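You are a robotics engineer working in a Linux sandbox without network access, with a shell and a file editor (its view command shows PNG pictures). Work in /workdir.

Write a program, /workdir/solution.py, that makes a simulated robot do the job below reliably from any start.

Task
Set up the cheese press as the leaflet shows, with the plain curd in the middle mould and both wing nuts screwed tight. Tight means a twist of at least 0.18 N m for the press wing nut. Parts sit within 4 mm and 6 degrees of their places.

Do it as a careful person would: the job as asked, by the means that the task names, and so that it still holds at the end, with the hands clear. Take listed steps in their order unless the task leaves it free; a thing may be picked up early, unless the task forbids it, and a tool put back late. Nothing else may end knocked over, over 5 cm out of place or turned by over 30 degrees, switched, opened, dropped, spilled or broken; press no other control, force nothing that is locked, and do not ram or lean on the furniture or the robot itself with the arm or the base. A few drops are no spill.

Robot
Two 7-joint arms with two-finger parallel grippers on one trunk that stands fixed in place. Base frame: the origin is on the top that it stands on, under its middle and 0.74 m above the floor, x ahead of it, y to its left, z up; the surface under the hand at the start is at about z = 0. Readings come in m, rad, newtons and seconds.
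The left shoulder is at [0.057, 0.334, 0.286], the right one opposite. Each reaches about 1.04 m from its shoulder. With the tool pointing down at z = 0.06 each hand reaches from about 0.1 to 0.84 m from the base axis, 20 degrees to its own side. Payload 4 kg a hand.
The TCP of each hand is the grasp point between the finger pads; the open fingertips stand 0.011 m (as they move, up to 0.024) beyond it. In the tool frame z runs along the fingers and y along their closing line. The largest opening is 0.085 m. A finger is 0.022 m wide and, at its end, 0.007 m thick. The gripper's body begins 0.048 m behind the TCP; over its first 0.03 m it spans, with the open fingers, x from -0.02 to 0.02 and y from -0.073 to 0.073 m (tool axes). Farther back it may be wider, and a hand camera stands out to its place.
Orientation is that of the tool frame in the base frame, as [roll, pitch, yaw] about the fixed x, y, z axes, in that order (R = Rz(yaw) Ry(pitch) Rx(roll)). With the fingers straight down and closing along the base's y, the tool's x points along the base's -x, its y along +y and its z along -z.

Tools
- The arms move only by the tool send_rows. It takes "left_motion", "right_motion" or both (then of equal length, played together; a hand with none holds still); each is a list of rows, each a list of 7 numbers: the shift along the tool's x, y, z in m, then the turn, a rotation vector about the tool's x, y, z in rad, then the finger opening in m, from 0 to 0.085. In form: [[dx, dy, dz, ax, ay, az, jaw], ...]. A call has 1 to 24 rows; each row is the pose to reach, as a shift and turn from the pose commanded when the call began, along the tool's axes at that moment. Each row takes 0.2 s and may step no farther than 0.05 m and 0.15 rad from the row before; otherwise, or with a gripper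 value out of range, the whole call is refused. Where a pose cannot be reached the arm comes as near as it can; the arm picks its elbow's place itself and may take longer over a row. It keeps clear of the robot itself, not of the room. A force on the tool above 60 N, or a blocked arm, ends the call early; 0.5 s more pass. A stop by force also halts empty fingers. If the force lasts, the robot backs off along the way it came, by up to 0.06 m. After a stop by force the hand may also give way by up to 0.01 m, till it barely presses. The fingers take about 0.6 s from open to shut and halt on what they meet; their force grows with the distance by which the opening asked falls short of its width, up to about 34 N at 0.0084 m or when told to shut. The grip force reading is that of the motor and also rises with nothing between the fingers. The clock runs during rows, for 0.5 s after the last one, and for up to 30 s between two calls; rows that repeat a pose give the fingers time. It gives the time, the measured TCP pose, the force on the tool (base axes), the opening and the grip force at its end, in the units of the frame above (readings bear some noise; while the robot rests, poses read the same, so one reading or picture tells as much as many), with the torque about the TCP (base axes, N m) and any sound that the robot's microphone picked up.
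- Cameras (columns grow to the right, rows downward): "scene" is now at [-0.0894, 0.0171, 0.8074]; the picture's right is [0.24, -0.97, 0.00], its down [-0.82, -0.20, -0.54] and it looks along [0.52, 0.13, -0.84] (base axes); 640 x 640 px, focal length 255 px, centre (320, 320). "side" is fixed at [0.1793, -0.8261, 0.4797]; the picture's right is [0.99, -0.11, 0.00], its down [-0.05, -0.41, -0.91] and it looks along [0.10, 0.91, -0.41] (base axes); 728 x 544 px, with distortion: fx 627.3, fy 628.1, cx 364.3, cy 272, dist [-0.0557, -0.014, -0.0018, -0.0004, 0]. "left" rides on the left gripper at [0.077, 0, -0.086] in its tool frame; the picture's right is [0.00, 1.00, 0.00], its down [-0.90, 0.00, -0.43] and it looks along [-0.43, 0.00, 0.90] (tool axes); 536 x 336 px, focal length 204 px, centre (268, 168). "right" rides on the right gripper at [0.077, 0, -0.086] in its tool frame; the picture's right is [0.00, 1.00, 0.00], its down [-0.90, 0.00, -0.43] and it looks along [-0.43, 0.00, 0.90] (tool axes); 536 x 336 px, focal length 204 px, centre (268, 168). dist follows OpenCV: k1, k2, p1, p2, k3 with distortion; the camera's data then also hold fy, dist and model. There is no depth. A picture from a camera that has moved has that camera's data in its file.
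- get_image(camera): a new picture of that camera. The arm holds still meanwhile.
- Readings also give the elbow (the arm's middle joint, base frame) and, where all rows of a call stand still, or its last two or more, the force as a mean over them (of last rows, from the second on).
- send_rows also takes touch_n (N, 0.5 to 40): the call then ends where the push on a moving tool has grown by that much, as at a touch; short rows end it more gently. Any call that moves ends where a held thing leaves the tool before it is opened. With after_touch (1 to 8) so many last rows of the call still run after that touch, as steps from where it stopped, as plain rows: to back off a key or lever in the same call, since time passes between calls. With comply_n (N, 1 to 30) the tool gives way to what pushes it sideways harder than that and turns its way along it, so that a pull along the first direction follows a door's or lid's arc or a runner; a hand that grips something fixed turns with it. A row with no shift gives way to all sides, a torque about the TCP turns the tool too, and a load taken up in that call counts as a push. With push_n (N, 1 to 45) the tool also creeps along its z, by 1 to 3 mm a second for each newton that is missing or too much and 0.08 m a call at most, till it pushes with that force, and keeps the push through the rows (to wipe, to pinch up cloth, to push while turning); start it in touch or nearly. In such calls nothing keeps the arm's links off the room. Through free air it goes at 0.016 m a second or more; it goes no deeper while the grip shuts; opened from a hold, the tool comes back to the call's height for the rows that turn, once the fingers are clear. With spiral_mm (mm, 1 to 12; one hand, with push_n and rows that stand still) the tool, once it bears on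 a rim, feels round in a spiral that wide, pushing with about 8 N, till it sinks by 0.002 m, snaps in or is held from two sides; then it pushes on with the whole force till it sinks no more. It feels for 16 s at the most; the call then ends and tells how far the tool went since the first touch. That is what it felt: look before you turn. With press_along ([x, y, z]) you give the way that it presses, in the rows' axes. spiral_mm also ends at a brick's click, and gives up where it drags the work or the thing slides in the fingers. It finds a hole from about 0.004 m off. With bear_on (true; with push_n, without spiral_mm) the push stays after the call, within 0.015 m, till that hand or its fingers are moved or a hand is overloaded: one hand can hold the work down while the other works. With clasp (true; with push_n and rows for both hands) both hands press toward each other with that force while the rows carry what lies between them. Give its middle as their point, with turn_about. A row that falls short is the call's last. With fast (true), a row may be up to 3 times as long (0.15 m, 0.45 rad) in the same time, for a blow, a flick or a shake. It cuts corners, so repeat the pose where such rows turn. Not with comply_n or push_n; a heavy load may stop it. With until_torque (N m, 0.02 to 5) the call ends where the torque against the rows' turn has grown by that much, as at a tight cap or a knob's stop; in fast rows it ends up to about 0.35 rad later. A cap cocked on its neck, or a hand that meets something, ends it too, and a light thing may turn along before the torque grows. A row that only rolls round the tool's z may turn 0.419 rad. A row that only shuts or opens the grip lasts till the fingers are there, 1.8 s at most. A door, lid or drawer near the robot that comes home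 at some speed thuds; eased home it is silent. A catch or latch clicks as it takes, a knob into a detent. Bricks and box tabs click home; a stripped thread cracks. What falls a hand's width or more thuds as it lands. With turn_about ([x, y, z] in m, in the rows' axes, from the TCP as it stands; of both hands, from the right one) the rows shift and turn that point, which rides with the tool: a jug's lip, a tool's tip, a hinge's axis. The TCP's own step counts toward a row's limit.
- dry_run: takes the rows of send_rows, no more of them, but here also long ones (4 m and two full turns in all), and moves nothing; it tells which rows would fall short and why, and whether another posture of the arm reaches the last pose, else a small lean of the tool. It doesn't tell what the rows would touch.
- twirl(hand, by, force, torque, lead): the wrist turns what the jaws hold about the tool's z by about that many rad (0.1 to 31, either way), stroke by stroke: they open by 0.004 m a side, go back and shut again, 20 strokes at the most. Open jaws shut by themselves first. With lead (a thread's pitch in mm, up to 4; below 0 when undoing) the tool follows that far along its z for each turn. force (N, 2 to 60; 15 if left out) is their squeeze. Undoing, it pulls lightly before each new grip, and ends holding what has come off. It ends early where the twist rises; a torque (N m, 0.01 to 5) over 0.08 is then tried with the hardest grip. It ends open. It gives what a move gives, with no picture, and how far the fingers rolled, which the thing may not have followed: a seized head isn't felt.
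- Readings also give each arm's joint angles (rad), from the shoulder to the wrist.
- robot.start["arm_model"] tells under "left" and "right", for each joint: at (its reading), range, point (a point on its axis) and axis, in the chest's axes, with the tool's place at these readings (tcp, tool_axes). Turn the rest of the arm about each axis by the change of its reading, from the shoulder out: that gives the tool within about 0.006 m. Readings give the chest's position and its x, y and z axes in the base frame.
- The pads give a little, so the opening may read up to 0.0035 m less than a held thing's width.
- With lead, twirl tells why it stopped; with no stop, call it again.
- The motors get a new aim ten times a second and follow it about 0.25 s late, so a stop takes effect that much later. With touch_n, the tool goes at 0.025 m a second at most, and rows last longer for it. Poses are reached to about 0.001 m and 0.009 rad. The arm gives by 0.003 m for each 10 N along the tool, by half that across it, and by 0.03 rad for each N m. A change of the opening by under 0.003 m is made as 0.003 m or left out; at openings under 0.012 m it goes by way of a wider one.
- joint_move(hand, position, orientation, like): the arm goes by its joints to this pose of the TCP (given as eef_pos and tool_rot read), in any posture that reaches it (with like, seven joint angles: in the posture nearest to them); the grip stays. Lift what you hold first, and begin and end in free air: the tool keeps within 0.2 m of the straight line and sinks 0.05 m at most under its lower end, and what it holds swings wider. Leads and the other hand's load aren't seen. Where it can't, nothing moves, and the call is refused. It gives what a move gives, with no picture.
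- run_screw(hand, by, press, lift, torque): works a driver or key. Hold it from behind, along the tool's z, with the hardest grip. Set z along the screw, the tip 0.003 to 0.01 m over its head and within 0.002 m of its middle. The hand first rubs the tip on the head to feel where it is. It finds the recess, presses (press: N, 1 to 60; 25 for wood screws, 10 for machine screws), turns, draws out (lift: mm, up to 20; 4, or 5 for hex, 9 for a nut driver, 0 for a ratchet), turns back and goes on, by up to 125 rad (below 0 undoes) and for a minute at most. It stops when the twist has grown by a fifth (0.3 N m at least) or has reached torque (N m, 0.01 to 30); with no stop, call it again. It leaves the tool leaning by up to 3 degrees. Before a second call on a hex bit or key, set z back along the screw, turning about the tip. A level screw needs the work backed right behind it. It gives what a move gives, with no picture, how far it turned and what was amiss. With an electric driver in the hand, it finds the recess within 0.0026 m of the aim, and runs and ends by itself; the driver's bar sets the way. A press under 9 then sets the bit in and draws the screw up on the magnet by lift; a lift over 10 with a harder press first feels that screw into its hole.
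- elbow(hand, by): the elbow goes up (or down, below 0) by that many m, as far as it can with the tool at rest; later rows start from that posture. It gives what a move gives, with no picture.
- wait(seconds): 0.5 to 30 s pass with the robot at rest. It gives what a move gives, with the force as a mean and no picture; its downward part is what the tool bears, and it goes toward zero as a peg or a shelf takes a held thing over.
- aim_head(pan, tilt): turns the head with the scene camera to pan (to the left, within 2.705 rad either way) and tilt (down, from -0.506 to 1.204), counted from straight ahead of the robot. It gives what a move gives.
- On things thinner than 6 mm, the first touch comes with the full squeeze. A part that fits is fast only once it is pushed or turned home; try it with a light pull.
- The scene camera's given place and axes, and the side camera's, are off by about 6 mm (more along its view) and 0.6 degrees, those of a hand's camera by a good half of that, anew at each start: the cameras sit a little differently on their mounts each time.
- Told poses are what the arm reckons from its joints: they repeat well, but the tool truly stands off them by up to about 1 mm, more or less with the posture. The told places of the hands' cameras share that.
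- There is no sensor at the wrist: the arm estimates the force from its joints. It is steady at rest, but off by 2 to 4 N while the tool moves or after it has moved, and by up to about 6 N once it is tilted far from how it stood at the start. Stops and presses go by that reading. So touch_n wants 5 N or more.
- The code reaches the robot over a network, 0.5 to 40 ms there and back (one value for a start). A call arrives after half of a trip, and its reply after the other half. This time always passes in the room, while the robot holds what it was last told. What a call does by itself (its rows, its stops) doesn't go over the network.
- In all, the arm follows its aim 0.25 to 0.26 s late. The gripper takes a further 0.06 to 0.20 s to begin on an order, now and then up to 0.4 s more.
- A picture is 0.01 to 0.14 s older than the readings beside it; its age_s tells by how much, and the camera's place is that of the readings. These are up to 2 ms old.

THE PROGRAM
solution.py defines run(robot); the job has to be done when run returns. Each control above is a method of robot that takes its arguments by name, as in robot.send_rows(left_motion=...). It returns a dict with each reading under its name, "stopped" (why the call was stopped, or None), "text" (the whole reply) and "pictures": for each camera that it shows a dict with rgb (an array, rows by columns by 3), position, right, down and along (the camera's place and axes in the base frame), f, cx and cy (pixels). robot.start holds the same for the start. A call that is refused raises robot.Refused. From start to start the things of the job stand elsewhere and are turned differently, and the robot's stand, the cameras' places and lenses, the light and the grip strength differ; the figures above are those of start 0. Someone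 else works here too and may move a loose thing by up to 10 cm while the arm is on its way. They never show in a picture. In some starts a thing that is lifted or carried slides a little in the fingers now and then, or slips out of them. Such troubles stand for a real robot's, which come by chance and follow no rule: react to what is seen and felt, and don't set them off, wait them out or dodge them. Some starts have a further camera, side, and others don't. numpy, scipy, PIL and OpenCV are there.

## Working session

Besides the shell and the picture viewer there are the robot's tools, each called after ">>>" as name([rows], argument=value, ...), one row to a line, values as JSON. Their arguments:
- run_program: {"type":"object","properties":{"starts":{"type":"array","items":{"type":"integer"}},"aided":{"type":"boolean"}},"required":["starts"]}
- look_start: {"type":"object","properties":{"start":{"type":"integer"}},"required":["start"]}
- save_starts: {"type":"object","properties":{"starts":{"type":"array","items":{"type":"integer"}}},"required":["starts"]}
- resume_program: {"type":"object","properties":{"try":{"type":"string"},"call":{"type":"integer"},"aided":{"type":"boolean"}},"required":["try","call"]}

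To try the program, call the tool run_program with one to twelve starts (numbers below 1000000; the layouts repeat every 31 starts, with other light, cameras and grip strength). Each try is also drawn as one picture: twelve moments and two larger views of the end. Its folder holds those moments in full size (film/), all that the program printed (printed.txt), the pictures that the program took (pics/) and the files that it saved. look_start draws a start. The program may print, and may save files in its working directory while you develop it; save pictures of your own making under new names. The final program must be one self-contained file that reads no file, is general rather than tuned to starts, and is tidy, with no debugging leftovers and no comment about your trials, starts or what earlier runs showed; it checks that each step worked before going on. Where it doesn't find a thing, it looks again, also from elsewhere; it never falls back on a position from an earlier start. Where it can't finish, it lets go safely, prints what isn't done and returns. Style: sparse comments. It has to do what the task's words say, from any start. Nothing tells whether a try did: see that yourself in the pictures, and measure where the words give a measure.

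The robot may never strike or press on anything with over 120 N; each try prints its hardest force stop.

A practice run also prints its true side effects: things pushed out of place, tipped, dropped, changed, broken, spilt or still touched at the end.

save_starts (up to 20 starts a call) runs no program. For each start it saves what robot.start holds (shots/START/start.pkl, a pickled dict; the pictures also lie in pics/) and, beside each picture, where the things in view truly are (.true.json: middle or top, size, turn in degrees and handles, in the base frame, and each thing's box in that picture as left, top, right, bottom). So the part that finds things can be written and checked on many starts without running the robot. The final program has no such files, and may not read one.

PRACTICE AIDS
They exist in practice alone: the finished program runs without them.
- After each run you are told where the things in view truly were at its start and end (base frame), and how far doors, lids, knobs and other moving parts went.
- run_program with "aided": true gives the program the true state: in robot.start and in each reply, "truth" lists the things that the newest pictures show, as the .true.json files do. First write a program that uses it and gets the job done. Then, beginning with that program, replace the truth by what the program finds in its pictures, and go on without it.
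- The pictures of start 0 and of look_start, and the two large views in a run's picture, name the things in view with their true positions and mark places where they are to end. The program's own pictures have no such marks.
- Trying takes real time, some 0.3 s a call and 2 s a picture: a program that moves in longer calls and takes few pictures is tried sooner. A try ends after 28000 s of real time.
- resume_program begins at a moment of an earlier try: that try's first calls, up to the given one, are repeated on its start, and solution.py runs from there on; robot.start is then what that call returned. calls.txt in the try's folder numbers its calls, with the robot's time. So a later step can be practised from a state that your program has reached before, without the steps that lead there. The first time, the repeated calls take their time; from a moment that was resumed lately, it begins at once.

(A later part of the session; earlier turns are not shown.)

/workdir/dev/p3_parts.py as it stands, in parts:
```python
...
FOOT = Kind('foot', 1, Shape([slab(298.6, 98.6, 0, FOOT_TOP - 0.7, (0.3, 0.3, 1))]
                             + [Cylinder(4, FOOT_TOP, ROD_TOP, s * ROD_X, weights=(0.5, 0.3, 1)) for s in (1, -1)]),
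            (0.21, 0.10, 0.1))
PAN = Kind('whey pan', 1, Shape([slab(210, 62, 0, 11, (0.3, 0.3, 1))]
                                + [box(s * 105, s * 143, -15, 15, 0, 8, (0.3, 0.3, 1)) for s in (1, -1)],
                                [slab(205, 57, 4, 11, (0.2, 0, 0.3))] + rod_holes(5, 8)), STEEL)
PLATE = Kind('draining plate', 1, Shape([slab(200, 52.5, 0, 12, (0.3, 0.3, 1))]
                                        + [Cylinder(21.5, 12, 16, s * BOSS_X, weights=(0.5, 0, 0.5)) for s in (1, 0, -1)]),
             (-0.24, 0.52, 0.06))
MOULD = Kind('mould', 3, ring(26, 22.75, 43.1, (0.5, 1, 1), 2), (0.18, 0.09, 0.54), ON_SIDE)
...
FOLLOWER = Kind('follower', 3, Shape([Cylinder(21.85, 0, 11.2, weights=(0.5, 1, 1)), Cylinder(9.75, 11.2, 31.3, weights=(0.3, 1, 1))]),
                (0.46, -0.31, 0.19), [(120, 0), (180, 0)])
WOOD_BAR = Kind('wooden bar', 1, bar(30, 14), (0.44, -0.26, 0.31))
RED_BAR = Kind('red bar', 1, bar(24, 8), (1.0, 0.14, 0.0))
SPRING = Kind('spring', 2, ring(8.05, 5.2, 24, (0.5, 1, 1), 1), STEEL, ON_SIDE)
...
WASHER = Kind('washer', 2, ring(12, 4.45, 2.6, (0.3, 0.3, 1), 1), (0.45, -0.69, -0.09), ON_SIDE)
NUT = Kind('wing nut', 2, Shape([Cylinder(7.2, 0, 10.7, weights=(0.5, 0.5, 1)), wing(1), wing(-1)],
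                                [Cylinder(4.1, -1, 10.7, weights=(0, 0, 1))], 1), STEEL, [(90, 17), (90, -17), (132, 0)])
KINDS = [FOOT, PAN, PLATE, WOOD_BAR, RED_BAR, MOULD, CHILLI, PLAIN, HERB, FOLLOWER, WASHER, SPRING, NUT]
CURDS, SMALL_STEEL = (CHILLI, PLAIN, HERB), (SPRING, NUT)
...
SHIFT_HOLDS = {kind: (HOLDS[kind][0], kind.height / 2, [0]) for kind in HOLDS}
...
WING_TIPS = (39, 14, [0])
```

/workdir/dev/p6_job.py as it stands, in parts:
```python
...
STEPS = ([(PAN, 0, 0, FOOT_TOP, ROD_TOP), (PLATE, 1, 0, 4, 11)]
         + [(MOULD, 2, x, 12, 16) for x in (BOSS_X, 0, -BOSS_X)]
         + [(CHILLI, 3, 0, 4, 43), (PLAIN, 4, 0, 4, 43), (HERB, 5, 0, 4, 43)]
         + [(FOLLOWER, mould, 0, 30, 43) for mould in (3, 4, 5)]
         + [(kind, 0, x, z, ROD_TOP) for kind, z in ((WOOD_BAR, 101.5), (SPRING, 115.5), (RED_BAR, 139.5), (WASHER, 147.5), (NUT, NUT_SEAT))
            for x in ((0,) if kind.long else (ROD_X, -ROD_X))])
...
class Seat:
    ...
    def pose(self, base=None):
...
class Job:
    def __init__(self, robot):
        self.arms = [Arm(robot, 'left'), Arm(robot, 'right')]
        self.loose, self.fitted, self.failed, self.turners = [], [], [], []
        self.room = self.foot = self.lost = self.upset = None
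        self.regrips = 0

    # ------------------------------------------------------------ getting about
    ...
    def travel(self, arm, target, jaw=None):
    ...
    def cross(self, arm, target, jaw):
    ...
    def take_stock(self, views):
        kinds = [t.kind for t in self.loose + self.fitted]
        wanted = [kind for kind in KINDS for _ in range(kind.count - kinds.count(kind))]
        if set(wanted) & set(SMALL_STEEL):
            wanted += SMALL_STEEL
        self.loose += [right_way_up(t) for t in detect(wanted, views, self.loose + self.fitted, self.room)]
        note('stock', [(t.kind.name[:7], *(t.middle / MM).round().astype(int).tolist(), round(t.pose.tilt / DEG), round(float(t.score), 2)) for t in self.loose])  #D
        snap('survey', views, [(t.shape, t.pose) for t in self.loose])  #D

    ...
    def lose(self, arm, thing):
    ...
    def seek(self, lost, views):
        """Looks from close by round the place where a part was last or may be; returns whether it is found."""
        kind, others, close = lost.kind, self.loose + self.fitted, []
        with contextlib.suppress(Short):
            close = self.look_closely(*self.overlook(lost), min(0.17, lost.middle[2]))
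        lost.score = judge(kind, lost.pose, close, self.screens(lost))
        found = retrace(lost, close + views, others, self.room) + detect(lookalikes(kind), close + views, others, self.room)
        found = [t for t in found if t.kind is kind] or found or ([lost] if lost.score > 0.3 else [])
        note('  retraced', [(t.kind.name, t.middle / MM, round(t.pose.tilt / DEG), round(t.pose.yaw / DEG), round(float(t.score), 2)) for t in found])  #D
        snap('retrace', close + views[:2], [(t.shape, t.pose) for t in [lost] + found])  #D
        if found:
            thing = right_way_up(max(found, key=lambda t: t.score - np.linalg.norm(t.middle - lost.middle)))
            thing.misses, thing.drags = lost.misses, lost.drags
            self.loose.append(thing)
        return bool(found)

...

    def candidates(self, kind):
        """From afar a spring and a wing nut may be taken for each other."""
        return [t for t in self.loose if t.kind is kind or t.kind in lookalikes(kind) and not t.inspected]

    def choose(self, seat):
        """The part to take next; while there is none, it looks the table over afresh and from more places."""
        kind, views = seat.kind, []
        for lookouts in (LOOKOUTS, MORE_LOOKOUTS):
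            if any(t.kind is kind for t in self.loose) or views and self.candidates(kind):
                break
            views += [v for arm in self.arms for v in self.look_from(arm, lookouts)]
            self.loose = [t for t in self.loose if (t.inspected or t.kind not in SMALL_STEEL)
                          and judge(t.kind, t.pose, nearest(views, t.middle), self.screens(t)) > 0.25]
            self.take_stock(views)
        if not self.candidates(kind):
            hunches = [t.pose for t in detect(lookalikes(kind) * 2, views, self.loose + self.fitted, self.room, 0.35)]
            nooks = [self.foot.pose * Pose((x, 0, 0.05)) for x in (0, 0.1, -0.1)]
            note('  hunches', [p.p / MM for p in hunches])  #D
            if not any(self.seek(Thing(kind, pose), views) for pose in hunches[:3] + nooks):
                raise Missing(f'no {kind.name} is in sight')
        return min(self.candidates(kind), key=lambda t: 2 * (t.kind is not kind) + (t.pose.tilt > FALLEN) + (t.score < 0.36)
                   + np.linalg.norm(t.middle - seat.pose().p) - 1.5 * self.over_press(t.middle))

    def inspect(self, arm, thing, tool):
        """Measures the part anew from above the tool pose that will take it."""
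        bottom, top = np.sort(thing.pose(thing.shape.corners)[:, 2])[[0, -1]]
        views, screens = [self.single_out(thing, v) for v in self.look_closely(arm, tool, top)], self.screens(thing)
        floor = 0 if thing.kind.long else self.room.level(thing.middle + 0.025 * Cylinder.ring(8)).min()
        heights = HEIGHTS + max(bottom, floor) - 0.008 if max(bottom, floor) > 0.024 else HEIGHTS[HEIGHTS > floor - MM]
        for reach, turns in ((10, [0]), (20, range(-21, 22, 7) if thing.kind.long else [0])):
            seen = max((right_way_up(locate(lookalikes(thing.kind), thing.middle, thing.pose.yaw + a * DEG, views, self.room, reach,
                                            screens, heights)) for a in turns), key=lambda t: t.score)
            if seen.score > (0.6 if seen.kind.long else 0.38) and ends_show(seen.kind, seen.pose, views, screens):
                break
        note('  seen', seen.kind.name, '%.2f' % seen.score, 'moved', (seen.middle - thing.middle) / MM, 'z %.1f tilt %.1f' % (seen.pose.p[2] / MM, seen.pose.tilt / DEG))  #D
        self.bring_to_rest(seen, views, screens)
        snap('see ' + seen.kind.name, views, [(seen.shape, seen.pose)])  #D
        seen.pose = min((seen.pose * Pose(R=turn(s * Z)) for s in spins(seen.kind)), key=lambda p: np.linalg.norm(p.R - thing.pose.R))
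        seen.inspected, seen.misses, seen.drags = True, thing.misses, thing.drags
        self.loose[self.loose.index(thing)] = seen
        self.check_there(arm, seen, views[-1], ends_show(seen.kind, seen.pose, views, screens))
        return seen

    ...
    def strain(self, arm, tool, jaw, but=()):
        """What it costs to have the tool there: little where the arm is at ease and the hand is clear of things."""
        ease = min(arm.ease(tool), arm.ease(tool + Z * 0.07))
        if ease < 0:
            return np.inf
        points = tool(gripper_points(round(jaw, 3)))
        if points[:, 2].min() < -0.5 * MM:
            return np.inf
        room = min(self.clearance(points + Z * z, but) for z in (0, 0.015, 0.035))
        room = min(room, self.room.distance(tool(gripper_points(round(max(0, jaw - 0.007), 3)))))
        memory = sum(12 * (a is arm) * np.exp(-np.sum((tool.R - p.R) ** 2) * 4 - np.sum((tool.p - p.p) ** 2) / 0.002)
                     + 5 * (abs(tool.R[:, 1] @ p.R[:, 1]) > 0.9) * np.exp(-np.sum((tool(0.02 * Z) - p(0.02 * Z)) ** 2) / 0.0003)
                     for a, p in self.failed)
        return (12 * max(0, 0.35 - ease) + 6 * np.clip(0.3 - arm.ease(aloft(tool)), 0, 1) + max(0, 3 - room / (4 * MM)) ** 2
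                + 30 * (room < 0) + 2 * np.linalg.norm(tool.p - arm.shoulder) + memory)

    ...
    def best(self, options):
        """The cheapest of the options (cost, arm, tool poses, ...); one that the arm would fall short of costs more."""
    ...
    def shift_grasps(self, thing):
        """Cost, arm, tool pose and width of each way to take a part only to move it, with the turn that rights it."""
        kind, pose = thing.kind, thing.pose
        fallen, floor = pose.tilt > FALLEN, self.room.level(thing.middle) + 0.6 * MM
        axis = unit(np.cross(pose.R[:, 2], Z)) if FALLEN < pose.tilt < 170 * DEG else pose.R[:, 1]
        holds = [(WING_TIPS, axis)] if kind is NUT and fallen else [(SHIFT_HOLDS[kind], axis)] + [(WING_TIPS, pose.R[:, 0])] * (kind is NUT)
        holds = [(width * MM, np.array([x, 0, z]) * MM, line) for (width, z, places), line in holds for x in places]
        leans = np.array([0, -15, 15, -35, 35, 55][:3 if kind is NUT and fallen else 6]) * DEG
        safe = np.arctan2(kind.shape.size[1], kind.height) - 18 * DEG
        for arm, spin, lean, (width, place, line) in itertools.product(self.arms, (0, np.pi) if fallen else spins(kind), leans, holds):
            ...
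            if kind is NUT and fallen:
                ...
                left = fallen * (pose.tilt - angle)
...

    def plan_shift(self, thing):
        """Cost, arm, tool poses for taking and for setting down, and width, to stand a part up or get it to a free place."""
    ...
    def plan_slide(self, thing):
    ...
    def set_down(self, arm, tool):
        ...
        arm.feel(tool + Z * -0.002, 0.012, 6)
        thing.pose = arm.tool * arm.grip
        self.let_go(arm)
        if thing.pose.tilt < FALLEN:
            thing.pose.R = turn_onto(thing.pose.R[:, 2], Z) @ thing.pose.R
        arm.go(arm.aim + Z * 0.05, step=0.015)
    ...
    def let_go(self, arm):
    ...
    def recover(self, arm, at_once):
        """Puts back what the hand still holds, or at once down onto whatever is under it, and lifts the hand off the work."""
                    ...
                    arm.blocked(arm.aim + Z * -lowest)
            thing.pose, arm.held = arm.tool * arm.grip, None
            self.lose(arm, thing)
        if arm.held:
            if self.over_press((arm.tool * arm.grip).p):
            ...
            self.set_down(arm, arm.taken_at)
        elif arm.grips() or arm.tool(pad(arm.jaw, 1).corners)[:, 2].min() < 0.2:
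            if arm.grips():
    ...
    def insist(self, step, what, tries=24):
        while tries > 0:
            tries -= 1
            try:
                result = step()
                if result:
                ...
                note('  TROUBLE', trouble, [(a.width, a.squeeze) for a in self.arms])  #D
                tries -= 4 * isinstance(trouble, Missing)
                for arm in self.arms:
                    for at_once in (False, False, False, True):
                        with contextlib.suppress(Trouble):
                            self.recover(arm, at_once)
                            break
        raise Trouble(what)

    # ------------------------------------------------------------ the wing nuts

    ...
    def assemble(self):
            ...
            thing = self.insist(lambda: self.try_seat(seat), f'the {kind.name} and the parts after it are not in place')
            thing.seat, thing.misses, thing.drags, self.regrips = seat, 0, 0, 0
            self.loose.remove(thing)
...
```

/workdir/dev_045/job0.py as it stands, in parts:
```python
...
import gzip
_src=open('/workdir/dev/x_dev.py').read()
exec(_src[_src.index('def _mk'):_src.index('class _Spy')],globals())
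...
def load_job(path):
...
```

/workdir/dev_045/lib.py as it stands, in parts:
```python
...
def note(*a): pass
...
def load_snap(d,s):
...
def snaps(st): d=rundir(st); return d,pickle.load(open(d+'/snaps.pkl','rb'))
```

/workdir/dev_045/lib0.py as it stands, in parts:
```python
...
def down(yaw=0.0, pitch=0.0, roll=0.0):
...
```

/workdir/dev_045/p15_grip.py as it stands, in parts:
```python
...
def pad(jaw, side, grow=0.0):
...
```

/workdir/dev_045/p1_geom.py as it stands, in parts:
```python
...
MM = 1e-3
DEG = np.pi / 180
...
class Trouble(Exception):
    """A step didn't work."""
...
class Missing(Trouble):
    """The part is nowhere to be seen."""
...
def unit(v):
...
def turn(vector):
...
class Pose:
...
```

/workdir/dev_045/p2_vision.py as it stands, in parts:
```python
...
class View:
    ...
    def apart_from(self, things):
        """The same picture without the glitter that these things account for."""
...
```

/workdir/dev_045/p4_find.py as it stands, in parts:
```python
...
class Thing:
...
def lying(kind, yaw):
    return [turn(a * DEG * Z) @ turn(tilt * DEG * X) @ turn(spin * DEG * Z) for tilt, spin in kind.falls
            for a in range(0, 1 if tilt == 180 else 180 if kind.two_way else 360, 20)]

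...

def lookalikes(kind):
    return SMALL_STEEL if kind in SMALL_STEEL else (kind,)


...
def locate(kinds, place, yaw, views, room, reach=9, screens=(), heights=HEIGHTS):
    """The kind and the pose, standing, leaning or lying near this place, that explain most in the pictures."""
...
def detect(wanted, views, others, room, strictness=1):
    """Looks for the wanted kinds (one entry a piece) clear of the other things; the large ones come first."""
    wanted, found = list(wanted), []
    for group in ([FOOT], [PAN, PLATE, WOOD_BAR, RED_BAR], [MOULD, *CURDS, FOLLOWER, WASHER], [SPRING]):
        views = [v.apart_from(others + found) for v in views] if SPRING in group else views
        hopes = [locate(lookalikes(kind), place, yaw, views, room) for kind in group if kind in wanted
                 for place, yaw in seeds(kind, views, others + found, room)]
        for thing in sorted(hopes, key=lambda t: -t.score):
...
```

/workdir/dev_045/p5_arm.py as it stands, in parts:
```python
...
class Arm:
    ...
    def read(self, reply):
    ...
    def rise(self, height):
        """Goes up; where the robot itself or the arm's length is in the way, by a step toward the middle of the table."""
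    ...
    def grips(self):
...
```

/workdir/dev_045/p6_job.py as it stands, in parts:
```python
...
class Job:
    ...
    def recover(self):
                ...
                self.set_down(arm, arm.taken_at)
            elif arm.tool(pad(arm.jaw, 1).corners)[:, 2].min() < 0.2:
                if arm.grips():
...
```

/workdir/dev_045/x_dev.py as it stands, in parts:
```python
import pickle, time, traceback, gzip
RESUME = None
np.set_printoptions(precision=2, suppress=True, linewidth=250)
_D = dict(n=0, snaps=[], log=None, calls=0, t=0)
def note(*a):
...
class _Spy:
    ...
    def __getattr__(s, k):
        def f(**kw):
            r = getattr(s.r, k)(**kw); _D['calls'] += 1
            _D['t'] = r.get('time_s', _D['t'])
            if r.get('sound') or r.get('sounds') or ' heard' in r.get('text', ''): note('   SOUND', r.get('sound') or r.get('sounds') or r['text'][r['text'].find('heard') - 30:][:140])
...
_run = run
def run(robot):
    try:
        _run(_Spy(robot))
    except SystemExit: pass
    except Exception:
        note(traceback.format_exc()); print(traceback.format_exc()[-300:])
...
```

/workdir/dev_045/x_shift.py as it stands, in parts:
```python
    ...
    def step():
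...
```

```bash
cd /workdir; grep -v "steady\|  dry\|there \|  foot\|in hand" runs/047_start3037/log.txt | cut -c1-175 | sed 's/array//g; s/wing nut/nut/g; s/  */ /g' | head -150
```

```text
1037 == nut [-128. 0. 151.5]
1039 plan left cost 2.3 lean 0 [ 0.26 -0.1 0.03] [ 0.79 1.75 0.71 -1.98]
1045 seen nut 0.61 moved [0.57 0.33 0. ] z 8.0 tilt 0.0
1052 touched short [ 0.49 -0.74 7.72]
1052 TROUBLE the fingers met something beside the nut [(0.0217, 0.0), (0.0853, 0.1)]
1069 plan right cost 7.6 lean 0 [ 0.26 -0.1 0.03] [0.6 2.32 0.41 1.87]
1070 shift cost 4.1 ('right', ([19., -0., 11.]), '0', ([ 0.4 , -0.26, 0.04]), '0')
1076 seen nut 0.50 moved [ 1.04 -0.08 -0.24] z 7.8 tilt 0.0
1077 shift cost 4.0 ('right', ([18., 0., 11.]), '0', ([ 0.4 , -0.26, 0.04]), '0')
1085 grip 3.7 [ 0.65 -0.39 -0.3 ] F 31.6 jaw 0.0
1092 set down [ 0.38 -0.25 0.02]
1093 plan right cost 1.9 lean 0 [ 0.38 -0.25 0.03] [0.63 2.23 0.46 1.81]
1099 seen nut 0.45 moved [ 0.31 -0.31 -1.23] z 7.5 tilt 0.0
1106 grip 15.5 [ 0.48 -0.04 -0.56] F 30.5 jaw 6.0
1110 ######## let fall -28 0
1131 retraced [('nut', ([ 385.54, -262.95, 14.89]), 89, -20, 0.51)]
1133 shift cost 10.5 ('left', ([-2., -6., 14.]), '0', ([ 0.37, -0.3 , 0.03]), '68')
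1144 seen nut 0.57 moved [-0.09 0.08 1.22] z 16.6 tilt 93.4
1145 shift cost 13.5 ('left', ([-2., -6., 14.]), '0', ([ 0.37, -0.3 , 0.03]), '68')
1153 grip 38.4 [ 0.05 0.35 -0.07] F 35.4 jaw 30.0
1161 set down [ 0.38 -0.3 0.02]
1165 plan right cost 2.3 lean 0 [ 0.38 -0.3 0.04] [0.61 2.27 0.44 0.7 ]
1171 seen nut 0.61 moved [ 0.42 0.06 -3.91] z 7.8 tilt 0.0
1178 grip 15.5 [ 0.65 -0.11 -0.08] F 33.8 jaw 6.0
1182 ######## let fall -12 30
1196 retraced [('spring', ([ 217.73, -153.71, 12.13]), 22, 2, 0.48)]
1222 stock [('spring', 213, -152, 10, 0, 0.56)]
1224 plan left cost 44.8 lean 0 [ 0.21 -0.15 0.03] [ 0.84 1.64 0.75 -1.63]
1225 shift cost 2.6 ('right', ([17., 0., 11.]), '15', ([ 0.41, -0.25, 0.04]), '15')
1234 seen spring 0.50 moved [3.61 0.53 0.83] z -0.8 tilt 20.6
1262 stock [('spring', 216, -151, 10, 21, 0.5)]
1308 stock [('spring', 216, -151, 10, 21, 0.5)]
1308 hunches []
1319 retraced []
1329 retraced []
1339 retraced [('nut', ([392.72, -79.94, 52.7 ]), 84, -139, 0.55)]
1340 shift cost 89.5 ('right', ([ 2., -7., 13.]), '0', ([ 0.37, -0.31, 0.03]), '68')
1348 seen nut 0.00 moved [ 1.51 -3.82 -4.75] z 53.9 tilt 131.8
1379 retraced [('nut', ([607.57, 259.68, 12.6 ]), 0, 42, 0.26)]
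1379 plan left cost 168.9 lean 0 [0.61 0.26 0.03] [ 0.91 1.45 0.86 -1.15]
1382 shift cost 9.2 ('left', ([17., -0., 11.]), '15', ([0.49, 0.26, 0.04]), '15')
1394 seen spring 0.00 moved [ -9.2 -18.01 4.84] z 6.1 tilt 19.3
1434 stock [('spring', 216, -151, 10, 21, 0.5)]
1480 stock [('spring', 216, -151, 10, 21, 0.5)]
1480 hunches []
1490 retraced []
1499 retraced [('nut', ([348.06, 85.2 , 43.41]), 0, 88, 0.43)]
1499 plan right cost 111.1 lean 0 [0.35 0.09 0.06] [0.78 1.62 0.82 0.23]
1501 shift cost 51.5 ('right', ([ 0., -2., 11.]), '35', ([0.37, 0.25, 0.04]), '35')
1511 seen nut 0.00 moved [ 11.94 -16.62 2.8 ] z 46.5 tilt 91.5
1541 retraced [('nut', ([348.47, 34.69, 44.3 ]), 0, 93, 0.45)]
1541 plan right cost 108.0 lean 0 [0.35 0.03 0.06] [0.72 1.77 0.75 0.33]
1544 shift cost 59.1 ('right', ([ 0., -2., 11.]), '35', ([0.37, 0.25, 0.04]), '35')
1552 seen nut 0.00 moved [ 0.55 -10.22 -2.22] z 33.2 tilt 0.0
1580 retraced [('nut', ([362.12, 0.45, 49.2 ]), 84, 83, 0.45)]
1580 shift cost 91.1 ('left', ([ 2., -7., 13.]), '0', ([ 0.42, -0.25, 0.03]), '68')
1587 seen spring 0.00 moved [-17.48 1.1 -8.35] z 40.7 tilt 89.3
1627 stock [('spring', 216, -151, 10, 21, 0.5)]
1678 stock [('spring', 216, -151, 10, 21, 0.5)]
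1678 hunches []
1688 retraced [('nut', ([348.21, -18.54, 35.5 ]), 10, 89, 0.44)]
1688 plan left cost 112.2 lean 10 [ 0.35 -0.02 0.05] [0.79 1.68 0.85 0.56]
1689 shift cost 55.7 ('left', ([-0., -2., 10.]), '15', ([ 0.38, -0.25, 0.04]), '25')
1704 seen spring 0.00 moved [16.19 5.05 5.45] z 29.0 tilt 0.0
1733 retraced [('spring', ([ 616.99, -257.71, 8.19]), 91, 47, 0.39)]
1760 stock [('spring', 216, -151, 10, 21, 0.5)]
1806 stock [('spring', 216, -151, 10, 21, 0.5)]
1806 hunches []
1816 retraced []
1828 retraced []
1842 retraced []
1842 TROUBLE no nut is in sight [(0.0853, 0.0), (0.0853, 0.1)]
1882 stock [('spring', 216, -151, 10, 21, 0.5)]
1933 stock [('spring', 216, -151, 10, 21, 0.5)]
1933 hunches [([ 23.45, -51.67, 7.07])]
1941 short [-0.11 -0.29 31.68] [-0.02 0.27 0.14] [ 0.03 -0.05 0.08] [ 1.21 0.55 -0.62 1.98 0.45 0.75 -1.31]
1941 retraced []
1952 retraced [('nut', ([346.51, -17.23, 39.03]), 0, 90, 0.48)]
1952 plan left cost 129.9 lean 0 [ 0.35 -0.02 0.06] [0.71 1.83 0.71 0.28]
1956 shift cost 50.1 ('left', ([-0., -2., 11.]), '35', ([ 0.37, -0.25, 0.04]), '35')
1963 seen nut 0.00 moved [ -3.92 -2.57 -10.98] z 34.0 tilt 132.2
1996 retraced []
2024 stock [('spring', 216, -151, 10, 21, 0.5)]
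2075 stock [('spring', 216, -151, 10, 21, 0.5)]
2075 hunches []
2084 retraced []
2096 retraced []
2106 retraced [('nut', ([392.24, -79.83, 50.55]), 82, -139, 0.46)]
2108 shift cost 89.6 ('right', ([ 1., -6., 12.]), '15', ([ 0.37, -0.31, 0.03]), '67')
2115 seen nut 0.00 moved [-1.73 -0.02 -4.83] z 45.5 tilt 89.0
2145 retraced [('spring', ([ 615.32, -248.3 , 16.49]), 25, 2, 0.33)]
2172 stock [('spring', 216, -151, 10, 21, 0.5)]
2218 stock [('spring', 216, -151, 10, 21, 0.5)]
2218 hunches []
2227 retraced [('nut', ([348.87, 19.91, 40.77]), 18, 89, 0.42)]
2227 plan right cost 127.6 lean 18 [0.35 0.01 0.06] [ 0.69 1.98 0.4 -2.31]
2233 shift cost 53.6 ('right', ([-1., -3., 11.]), '35', ([ 0.39, -0.26, 0.04]), '43')
2244 seen nut 0.00 moved [14.63 -3.69 0.32] z 32.7 tilt 17.4
2281 retraced []
2309 stock [('spring', 216, -151, 10, 21, 0.5)]
2360 stock [('spring', 216, -151, 10, 21, 0.5)]
2360 hunches []
2369 retraced [('nut', ([350.33, 21.14, 48.7 ]), 0, 93, 0.49)]
2369 plan right cost 103.8 lean 0 [0.35 0.02 0.07] [0.7 1.8 0.74 0.34]
2369 shift cost inf None
2383 seen nut 0.00 moved [ 7.31 10.42 -8.22] z 31.6 tilt 0.0
2412 retraced []
2438 stock [('spring', 216, -151, 10, 21, 0.5)]
2489 stock [('spring', 216, -151, 10, 21, 0.5)]
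2489 hunches [([ 28.93, -42.75, 13.35])]
2497 short [-0.05 0.58 25.88] [ 0.06 -0.13 -0.07] [ 0.03 -0.05 0.08] [ 1.31 0.52 -0.47 2. 0.36 0.7 -1.74]
2497 retraced []
2506 retraced []
2517 retraced []
2527 retraced [('nut', ([397.95, -69.14, 49.13]), 90, -100, 0.52)]
2527 shift cost 93.1 ('left', ([-1., -7., 14.]), '0', ([ 0.37, -0.25, 0.03]), '68')
2535 seen spring 0.00 moved [-1.06 -0.67 -3.66] z 33.5 tilt 0.0
2565 retraced []
2591 stock [('spring', 216, -151, 10, 21, 0.5)]
2637 stock [('spring', 216, -151, 10, 21, 0.5)]
2637 hunches []
2646 retraced [('nut', ([349.63, 18.63, 43.52]), 0, 92, 0.53)]
2646 plan right cost 117.5 lean 0 [0.35 0.02 0.06] [0.71 1.81 0.73 0.32]
2651 shift cost 59.4 ('right', ([ 0., -2., 11.]), '35', ([0.37, 0.25, 0.04]), '35')
2662 seen nut 0.00 moved [ 7.21 -14.18 4.73] z 40.0 tilt 21.2
2694 retraced []
2720 stock [('spring', 216, -151, 10, 21, 0.5)]
2771 stock [('spring', 216, -151, 10, 21, 0.5)]
2771 hunches [([ 37.33, -53.31, -0.53])]
2781 retraced []
2790 retraced [('nut', ([348.96, 0.01, 38.62]), 0, 90, 0.48)]
2790 plan left cost 134.0 lean 0 [0.35 0. 0.06] [0.7 1.87 0.69 0.29]
2795 shift cost 48.9 ('right', ([ 0., -2., 11.]), '35', ([0.37, 0.25, 0.04]), '35')
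2804 seen nut 0.00 moved [ 9.94 18.98 2.01] z 32.2 tilt 17.9
2834 retraced [('nut', ([361.84, -0.63, 49.88]), 84, 85, 0.44)]
2834 shift cost 94.5 ('left', ([ 2., -7., 13.]), '0', ([ 0.42, -0.25, 0.03]), '68')
2844 seen spring 0.00 moved [-13.95 -3.72 -1.87] z 36.7 tilt 18.8
2876 retraced []
2904 stock [('spring', 216, -151, 10, 21, 0.5)]
2950 stock [('spring', 216, -151, 10, 21, 0.5)]
2950 hunches []
2957 retraced [('nut', ([348.02, -16.12, 43.43]), 0, 90, 0.43)]
2957 plan left cost 119.8 lean 0 [ 0.35 -0.02 0.06] [0.71 1.82 0.72 0.28]
2961 shift cost 55.2 ('left', ([-0., -2., 11.]), '35', ([ 0.37, -0.25, 0.04]), '35')
2969 seen nut 0.00 moved [ 2.75 -2.92 -5.42] z 37.9 tilt 89.2
2997 retraced []
3023 stock [('spring', 216, -151, 10, 21, 0.5)]
3074 stock [('spring', 216, -151, 10, 21, 0.5)]
3074 hunches [([ 19.93, -53.63, 1.41])]
3082 short [-0.19 0.11 53.38] [-0.02 0.03 0.01] [ 0.02 -0.05 0.08] [ 1.09 0.56 -0.82 1.95 0.54 0.86 -1.15]
```

```bash
cd /workdir; ls runs/047_start3037 runs/047_start3037/film; cat dev/show.py; ./py dev/show.py runs/047_start3037 'retrace' 0 1 3 >/dev/null; python - <<'EOF'
import cv2
im=cv2.imread('/workdir/pics/a.png'); print(im.shape); cv2.imwrite('/workdir/pics/a.png',im[336:336*5])
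EOF
```

```text
runs/047_start3037:
calls.txt
film
film.png
log.txt
pics
printed.txt
snaps.pkl
solution.py

runs/047_start3037/film:
00_0s.png
01_147s.png
02_295s.png
03_696s.png
04_1174s.png
05_1619s.png
06_2491s.png
07_3258s.png
08_4042s.png
09_4969s.png
10_5799s.png
11_6893s.png
# show.py start[,start] pattern [r k cols]
from dev.lib import *
import re
r,k,cols=(list(map(int,sys.argv[3:]))+[50,3,5][len(sys.argv[3:]):])
ims=[]
for st in sys.argv[1].split(','):
    d,S=snaps(st)
    for s in S:
        if re.search(sys.argv[2],'%s %d'%(s['name'],s['call'])):
            v,items=load_snap(d,s); sh,p=items[-1]
            ims.append(overlay(v,items if not os.environ.get('RAW') else [],p(sh.middle) if r else None,r,k,'%s %s %d'%(st[-5:],s['name'],s['call'])))
print(len(ims)); save(grid(ims[:40],cols))
(2016, 1608, 3)Traceback (most recent call last):
  File "/workdir/dev/show.py", line 7, in <module>
    d,S=snaps(st)
        ~~~~~^^^^
  File "/workdir/dev/lib.py", line 52, in snaps
    def snaps(st): d=rundir(st); return d,pickle.load(open(d+'/snaps.pkl','rb'))
                                                      ~~~~^^^^^^^^^^^^^^^^^^^^^
FileNotFoundError: [Errno 2] No such file or directory: '/workdir/runs/runs/047_start3037/snaps.pkl'
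```

View /workdir/runs/047_start3037/film.png

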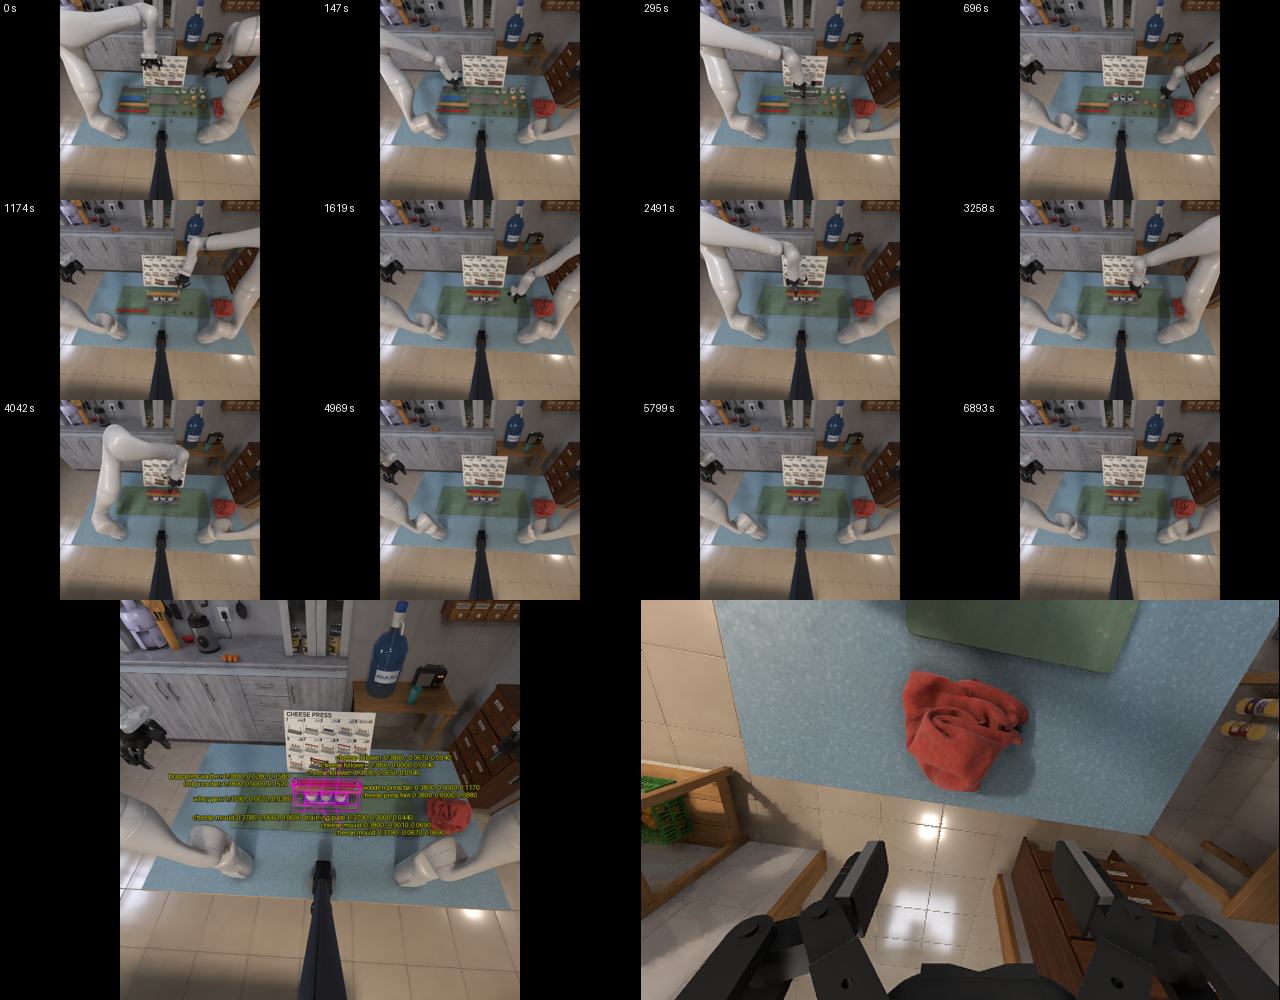

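```bash
cd /workdir; RAW=1 ./py dev/show.py 047_start3037 'see spring 1234' 30 6 2; cp pics/a.png /tmp/w/a1.png;  ./py dev/show.py 047_start3037 'see spring 1234' 30 6 2; python - <<'EOF'
import cv2,numpy as np
cv2.imwrite('/workdir/pics/a.png',np.hstack([cv2.imread('/tmp/w/a1.png'),cv2.imread('/workdir/pics/a.png')]))
EOF
tail -3 runs/047_start3037/log.txt | cut -c1-200; cat /tmp/w/t_insp.py
```

```text
2
2
3274      steady [0.1 0.1 0.  0. ]
3279      steady [0.1 0.1 0.  0. ]
3280 end t 6893.2
from dev.job0 import *
import dev.lib,re,collections
dev.lib.note=lambda *a:print('   ',*a) if 'seen' in a[0] else None
def states(d): return sorted(int(os.path.basename(f)[5:-4]) for f in glob.glob(d+'/state*.pkl'))
for run,calls in [a.split(':') for a in sys.argv[1:]]:
    d,S=snaps(run)
    for c in map(int,calls.split(',')):
        L=[load_snap(d,s) for s in S if s['name'].startswith('see') and s['call']==c]; name=[s['name'] for s in S if s['name'].startswith('see') and s['call']==c][0][4:]
        V=[l[0] for l in L]; sh,p=L[-1][1][0]; kind=[k for k in KINDS if k.name==name][0]
        st=[s for s in states(d) if s<c]; job=load_job(os.path.basename(d)+'/state%d.pkl'%st[-1])
        line=[l for l in open(d+'/log.txt') if re.match(r'\s*%d\s+seen'%c,l)][0]; moved=np.array([float(x) for x in re.search(r'\[(.*?)\]',line).group(1).split()])*MM
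        thing=min((t for t in job.loose if t.kind is kind),key=lambda t:np.linalg.norm(t.middle-p.p)); thing.pose=Pose(p.p-moved,turn(p.yaw*Z) if run!='042_start2053' else thing.pose.R)
        job.look_closely=lambda *a:V
        print(run,line.strip()); t=time.time()
        try: seen=job.inspect(job.arms[0],thing,None); print('    ->',seen.middle/MM,'%.1f'%(seen.pose.yaw/DEG),'%.1fs'%(time.time()-t))
        except Trouble as e: print('   ',e)
```

View /workdir/pics/a.png

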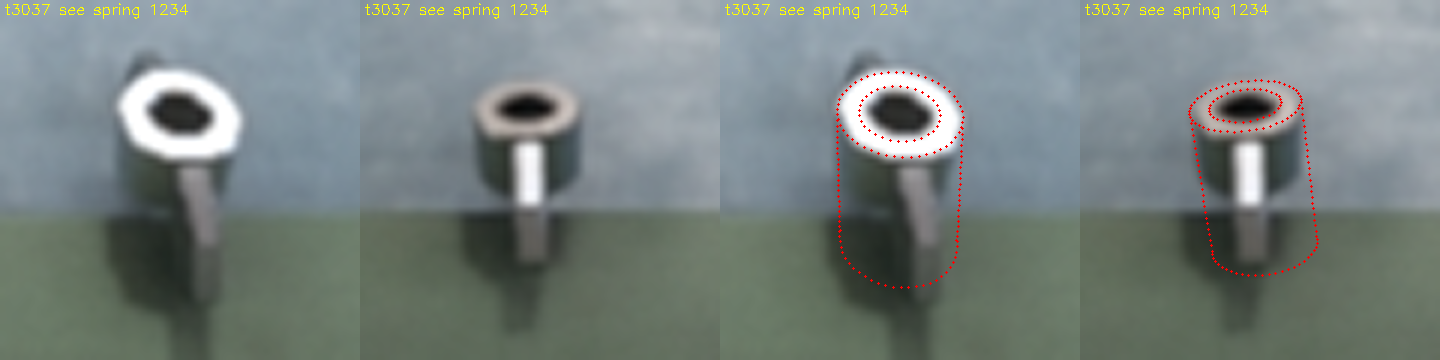

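```bash
cd /workdir; grep -n "lookalikes\|Missing" dev/p*.py | cut -c1-170; cat > /tmp/w/e47.py <<'EOF'
from dev.ed import ed
f='p6_job.py'
ed('p3_parts.py',"[(90, 17), (90, -17), (132, 0)])","[(90, 17), (90, -17), (132, 0), (180, 0)])")
ed('p4_find.py','''            for a in range(0, 1 if tilt == 180 else 180 if kind.two_way else 360, 20)]''','''            for a in range(0, 1 if tilt == 180 and kind.round else 180 if tilt == 180 or kind.two_way else 360, 20)]''')
ed('p4_find.py','''def lookalikes(kind):
    return SMALL_STEEL if kind in SMALL_STEEL else (kind,)
''','''def lookalikes(kind, among):
    """From afar a spring and a wing nut may be taken for each other."""
    return [k for k in SMALL_STEEL if k in among] if kind in SMALL_STEEL else [kind]
''')
ed('p4_find.py','''    for group in ([FOOT], [PAN, PLATE, WOOD_BAR, RED_BAR], [MOULD, *CURDS, FOLLOWER, WASHER], [SPRING]):
        views = [v.apart_from(others + found) for v in views] if SPRING in group else views
        hopes = [locate(lookalikes(kind), place, yaw, views, room) for kind in group if kind in wanted
''','''    for group in ([FOOT], [PAN, PLATE, WOOD_BAR, RED_BAR], [MOULD, *CURDS, FOLLOWER, WASHER], lookalikes(NUT, wanted)[:1]):
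        views = [v.apart_from(others + found) for v in views] if set(group) & set(SMALL_STEEL) else views
        hopes = [locate(lookalikes(kind, wanted), place, yaw, views, room) for kind in group if kind in wanted
''')
ed(f,'''            wanted += SMALL_STEEL
''','''            wanted += self.alike(NUT)
''')
ed(f,"detect(lookalikes(kind), close + views","detect(self.alike(kind), close + views")
ed(f,'''    def candidates(self, kind):
        """From afar a spring and a wing nut may be taken for each other."""
        return [t for t in self.loose if t.kind is kind or t.kind in lookalikes(kind) and not t.inspected]
''','''    def alike(self, kind):
        return lookalikes(kind, [step[0] for step in STEPS[len(self.fitted) - 1:]])

    def candidates(self, kind):
        return [t for t in self.loose if kind in self.alike(t.kind) and not (t.inspected and t.kind in set(self.alike(kind)) - {kind})]
''')
ed(f,"detect(lookalikes(kind) * 2, views","detect(self.alike(kind) * 2, views")
ed(f,"locate(lookalikes(thing.kind), thing.middle","locate(self.alike(thing.kind), thing.middle")
ed(f,'''            note('  hunches', [p.p / MM for p in hunches])  #D
            if not any(self.seek(Thing(kind, pose), views) for pose in hunches[:3] + nooks):
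                raise Missing(f'no {kind.name} is in sight')
''','''            note('  hunches', [p.p / MM for p in hunches])  #D
            self.searches += 1
            if not any(self.seek(Thing(kind, pose), views) for pose in hunches[:3] + nooks):
                raise Trouble(f'no {kind.name} is in sight')
''')
ed(f,"        self.regrips = 0\n","        self.regrips = self.searches = 0\n")
ed(f,"thing.seat, thing.misses, thing.drags, self.regrips = seat, 0, 0, 0","thing.seat, thing.misses, thing.drags, self.regrips, self.searches = seat, 0, 0, 0, 0")
ed(f,'''        while tries > 0:
            tries -= 1
            try:
''','''        for _ in range(tries):
            try:
''')
ed(f,'''                tries -= 4 * isinstance(trouble, Missing)
''','')
ed(f,'''                            self.recover(arm, at_once)
                            break
''','''                            self.recover(arm, at_once)
                            break
                if self.searches > 4:
                    break
''')
ed(f,'''            thing.pose, arm.held = arm.tool * arm.grip, None
            self.lose(arm, thing)
''','''            thing.pose = arm.tool * arm.grip
            self.lose(arm, thing)
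            self.let_go(arm)
''')
ed(f,"elif arm.grips() or arm.tool(pad(arm.jaw, 1)","elif arm.tool(pad(arm.jaw, 1)")
ed(f,"+ 5 * (abs(tool.R[:, 1] @ p.R[:, 1]) > 0.9)","+ 8 * (abs(tool.R[:, 1] @ p.R[:, 1]) > 0.9)")
ed(f,'''        holds = [(WING_TIPS, axis)] if kind is NUT and fallen else [(SHIFT_HOLDS[kind], axis)] + [(WING_TIPS, pose.R[:, 0])] * (kind is NUT)
''','''        if kind is NUT and pose.tilt > 150 * DEG:
            axis = unit(pose.R[:, 0] * (1, 1, 0)) * np.copysign(1, pose.R[:, 0] @ axis)
        holds = [(WING_TIPS, axis)] if kind is NUT and fallen else [(SHIFT_HOLDS[kind], axis)] + [(WING_TIPS, pose.R[:, 0])] * (kind is NUT)
''')
EOF
./py /tmp/w/e47.py; grep -n -A2 "class Missing" dev/p1_geom.py
```

```text
dev/p1_geom.py:24:class Missing(Trouble):
dev/p4_find.py:195:def lookalikes(kind):
dev/p4_find.py:235:        hopes = [locate(lookalikes(kind), place, yaw, views, room) for kind in group if kind in wanted
dev/p6_job.py:255:        found = retrace(lost, close + views, others, self.room) + detect(lookalikes(kind), close + views, others, self.room)
dev/p6_job.py:298:        return [t for t in self.loose if t.kind is kind or t.kind in lookalikes(kind) and not t.inspected]
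dev/p6_job.py:311:            hunches = [t.pose for t in detect(lookalikes(kind) * 2, views, self.loose + self.fitted, self.room, 0.35)]
dev/p6_job.py:315:                raise Missing(f'no {kind.name} is in sight')
dev/p6_job.py:326:            seen = max((right_way_up(locate(lookalikes(thing.kind), thing.middle, thing.pose.yaw + a * DEG, views, self.room, reach,
dev/p6_job.py:870:                tries -= 4 * isinstance(trouble, Missing)
24:class Missing(Trouble):
25-    """The part is nowhere to be seen."""
26-
```

```bash
cd /workdir; cat > /tmp/w/e48.py <<'EOF'
from dev.ed import ed
ed('p1_geom.py','''class Missing(Trouble):
    """The part is nowhere to be seen."""


''','')
ed('p6_job.py','''        return [t for t in self.loose if kind in self.alike(t.kind) and not (t.inspected and t.kind in set(self.alike(kind)) - {kind})]
''','''        """Only a close look, or the count, tells a spring from a wing nut."""
        return [t for t in self.loose if t.kind is kind or kind in self.alike(t.kind) and (not t.inspected or self.alike(kind) == [kind])]
''')
EOF
./py /tmp/w/e48.py; sed -n 15,32p dev/p1_geom.py; cat > /tmp/w/t_up.py <<'EOF'
from dev.job0 import *
import dev.lib
dev.lib.note=lambda *a:print('   ',*a)
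d,S=snaps('047_start3037')
V=[load_snap(d,s)[0] for s in S if s['name'].startswith('see') and s['call']==1234]
for st in ('1037','836'):
    job=load_job('045_start3037/state%s.pkl'%st); job.feasible=lambda *a:True
    thing=Thing(NUT,Pose((0.213,-0.152,0.002))); job.loose=[thing]
    job.look_closely=lambda *a:V
    seen=job.inspect(job.arms[0],thing,None); print(seen.kind.name,seen.middle/MM,seen.pose.tilt/DEG,seen.pose.R[:,0])
    job.plan_shift(seen); c=job.plan_slide(seen); print(c[0],c[3])
job=load_job('045_start3037/state1037.pkl'); job.loose=[]
V=[load_snap(d,s)[0] for s in S if s['name'].startswith('survey') and s['call']==1222]
job.take_stock(V)
EOF
./py /tmp/w/t_up.py
```

```text
class Trouble(Exception):
    """A step didn't work."""


class Short(Trouble):
    """The arm can't get there."""


class Slip(Trouble):
    """The part is no longer in the fingers."""


# ---------------------------------------------------------------- poses

def unit(v):
    return v / np.linalg.norm(v, axis=-1, keepdims=True)

      seen wing nut 0.48 moved [1.35 0.02 2.26] z 21.9 tilt 171.0
      there 0.50 support 0.51
wing nut [ 213.52 -151.96   11.35] 169.59402684681763 [-0.98 -0.06 -0.18]
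      shift cost inf None
2.6288656400356905 0
      seen spring 0.49 moved [-0.37 -0.18  1.09] z -0.1 tilt 0.1
      there 0.36 support 0.39
spring [ 212.27 -152.32   11.98] 4.005463388065519e-05 [ 1. -0.  0.]
      shift cost 2.4 ('right', array([-1., -1., 12.]), '15', array([ 0.39, -0.25,  0.04]), '15')
4.632662328477571 0
    stock [('wing nu', 214, -153, 12, 168, 0.36)]
```

```bash
cd /workdir; cat > dev/x_fall.py <<'EOF'


class Dropped(Exception): pass
FALLS = {NUT: [('end', 0), ('ledge', 1), ('side', -1)]}
_T0, _CAP = time.time(), 1500
_put = Job.put
def put(job, arm, seat, spin):
    todo = FALLS.get(seat.kind)
    if not todo: return _put(job, arm, seat, spin)
    where, s = todo.pop(0); e = np.sign(seat.offset[0]); thing = arm.held
    p, out = {'end': ((e * 0.167, s * 0.01, 0.024), e * X), 'ledge': ((e * 0.128, s * 0.036, 0.05), s * Y), 'side': ((e * 0.1, s * 0.067, 0.024), s * Y)}[where]
    p, out = job.foot.pose(np.array(p)), job.foot.pose.R @ out
    tools = []
    for lean in (50, 40):
        for k in range(4):
            R = turn(lean * DEG * np.cross(Z, out)) @ down(np.arctan2(out[1], out[0]) + k * np.pi / 2)
            tools.append(Pose(p - R @ arm.grip(thing.shape.middle), R))
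    cost, _, (tool,) = job.best([(job.strain(arm, t, arm.width + 0.011, [thing]) + 3 * (k % 2 == 0), arm, (t,)) for k, t in enumerate(tools)])
    note('######## lay', where, 'cost %.0f' % cost, p / MM)
    if cost > 39: return _put(job, arm, seat, spin)
    job.travel(arm, tool)
    thing.pose = arm.tool * arm.grip
    job.let_go(arm); job.lose(arm, thing)
    arm.rise(0.04)
    raise Dropped()
Job.put = put
_insist = Job.insist
def insist(job, *a):
    while True:
        try: return _insist(job, *a)
        except Dropped: job.failed = []
Job.insist = insist
EOF
python - <<'EOF'
s=open('/workdir/dev/x_dev.py').read()
s=s.replace("            r = getattr(s.r, k)(**kw); _D['calls'] += 1\n","            if time.time() - _T0 > _CAP: note('CAPPED'); print('CAPPED'); raise SystemExit\n            r = getattr(s.r, k)(**kw); _D['calls'] += 1\n")
s=s.replace("RESUME = None\n","RESUME = None\n_T0, _CAP = time.time(), 8400\n",1)
open('/workdir/dev/x_dev.py','w').write(s)
EOF
R=045_start3037/state1037.pkl ./mk dev/x_dev.py dev/x_fall.py
```

```text
2101 solution.py
```

>>> resume_program(try="045_start3037", call=1037)

```text
start 3037: the program ran to its end; ended at 1421 s after 22 calls; force stops 0; side effects: none; picture: runs/048_start3037/film.png
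truly, at the start (base frame, m): cheese press foot middle [0.38, 0.0, 0.088], turned -90.0 degrees; whey pan middle [0.495, 0.275, 0.014], turned -90.0 degrees; draining plate middle [0.384, 0.302, 0.016], turned 93.0 degrees; cheese mould middle [0.495, -0.21, 0.03], turned -90.0 degrees; chilli curd middle [0.415, -0.295, 0.021], turned -90.0 degrees; cheese follower middle [0.365, -0.221, 0.024], turned 111.0 degrees; cheese mould middle [0.495, -0.295, 0.03], turned -90.0 degrees; plain curd middle [0.424, -0.387, 0.021], turned -176.0 degrees; cheese follower middle [0.335, -0.295, 0.024], turned -90.0 degrees; cheese mould middle [0.508, -0.391, 0.03], turned 22.0 degrees; herb curd middle [0.469, -0.14, 0.021], turned -168.0 degrees; cheese follower middle [0.335, -0.38, 0.024], turned -90.0 degrees; wooden press bar middle [0.312, 0.27, 0.025], turned -90.0 degrees; red press bar middle [0.252, 0.27, 0.022], turned -90.0 degrees; press spring middle [0.169, -0.079, 0.012], turned 44.0 degrees; brass press washer middle [0.255, -0.196, 0.017], turned -90.0 degrees
truly, at the end (base frame, m): cheese press foot middle [0.38, 0.0, 0.088], turned -90.0 degrees; whey pan middle [0.379, -0.001, 0.038], turned -90.0 degrees; draining plate middle [0.379, 0.0, 0.044], turned 90.0 degrees; cheese mould middle [0.378, 0.066, 0.069], turned -60.0 degrees; chilli curd middle [0.378, 0.066, 0.065], turned -39.0 degrees; cheese follower middle [0.379, 0.065, 0.094], turned 111.0 degrees; cheese mould middle [0.38, -0.001, 0.069], turned -53.0 degrees; plain curd middle [0.382, -0.001, 0.065], turned -134.0 degrees; cheese follower middle [0.38, 0.0, 0.094], turned -60.0 degrees; cheese mould middle [0.379, -0.067, 0.069], turned 71.0 degrees; herb curd middle [0.38,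 -0.068, 0.065], turned 176.0 degrees; cheese follower middle [0.38, -0.067, 0.094], turned -75.0 degrees; wooden press bar middle [0.38, 0.0, 0.117], turned -90.0 degrees; red press bar middle [0.38, 0.0, 0.152], turned -90.0 degrees; press spring middle [0.38, 0.127, 0.136], turned 77.0 degrees; brass press washer middle [0.38, 0.128, 0.158], turned -60.0 degrees
CAPPED
```

```bash
cd /workdir; grep -v "steady\|  dry\|there \|  foot\|in hand" runs/048_start3037/log.txt | cut -c1-175 | sed 's/array//g; s/wing nut/nut/g; s/  */ /g' | head -90
```

```text
1037 == nut [-128. 0. 151.5]
1039 plan left cost 2.3 lean 0 [ 0.26 -0.1 0.03] [ 0.79 1.75 0.71 -1.98]
1045 seen nut 0.61 moved [0.74 0.27 0.17] z 8.1 tilt 0.1
1052 touched short [ 0.46 -0.68 7.91]
1052 TROUBLE the fingers met something beside the nut [(0.0217, 0.0), (0.0853, 0.1)]
1059 CAPPED
1059 end t 1421.3
```

```bash
cd /workdir; python - <<'EOF'
s=open('/workdir/dev/x_dev.py').read()
s=s.replace("def run(robot):\n    try:\n","def run(robot):\n    global _T0\n    _T0 = time.time()\n    try:\n")
open('/workdir/dev/x_dev.py','w').write(s)
EOF
R=045_start3037/state1037.pkl ./mk dev/x_dev.py dev/x_fall.py
```

```text
2103 solution.py
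```

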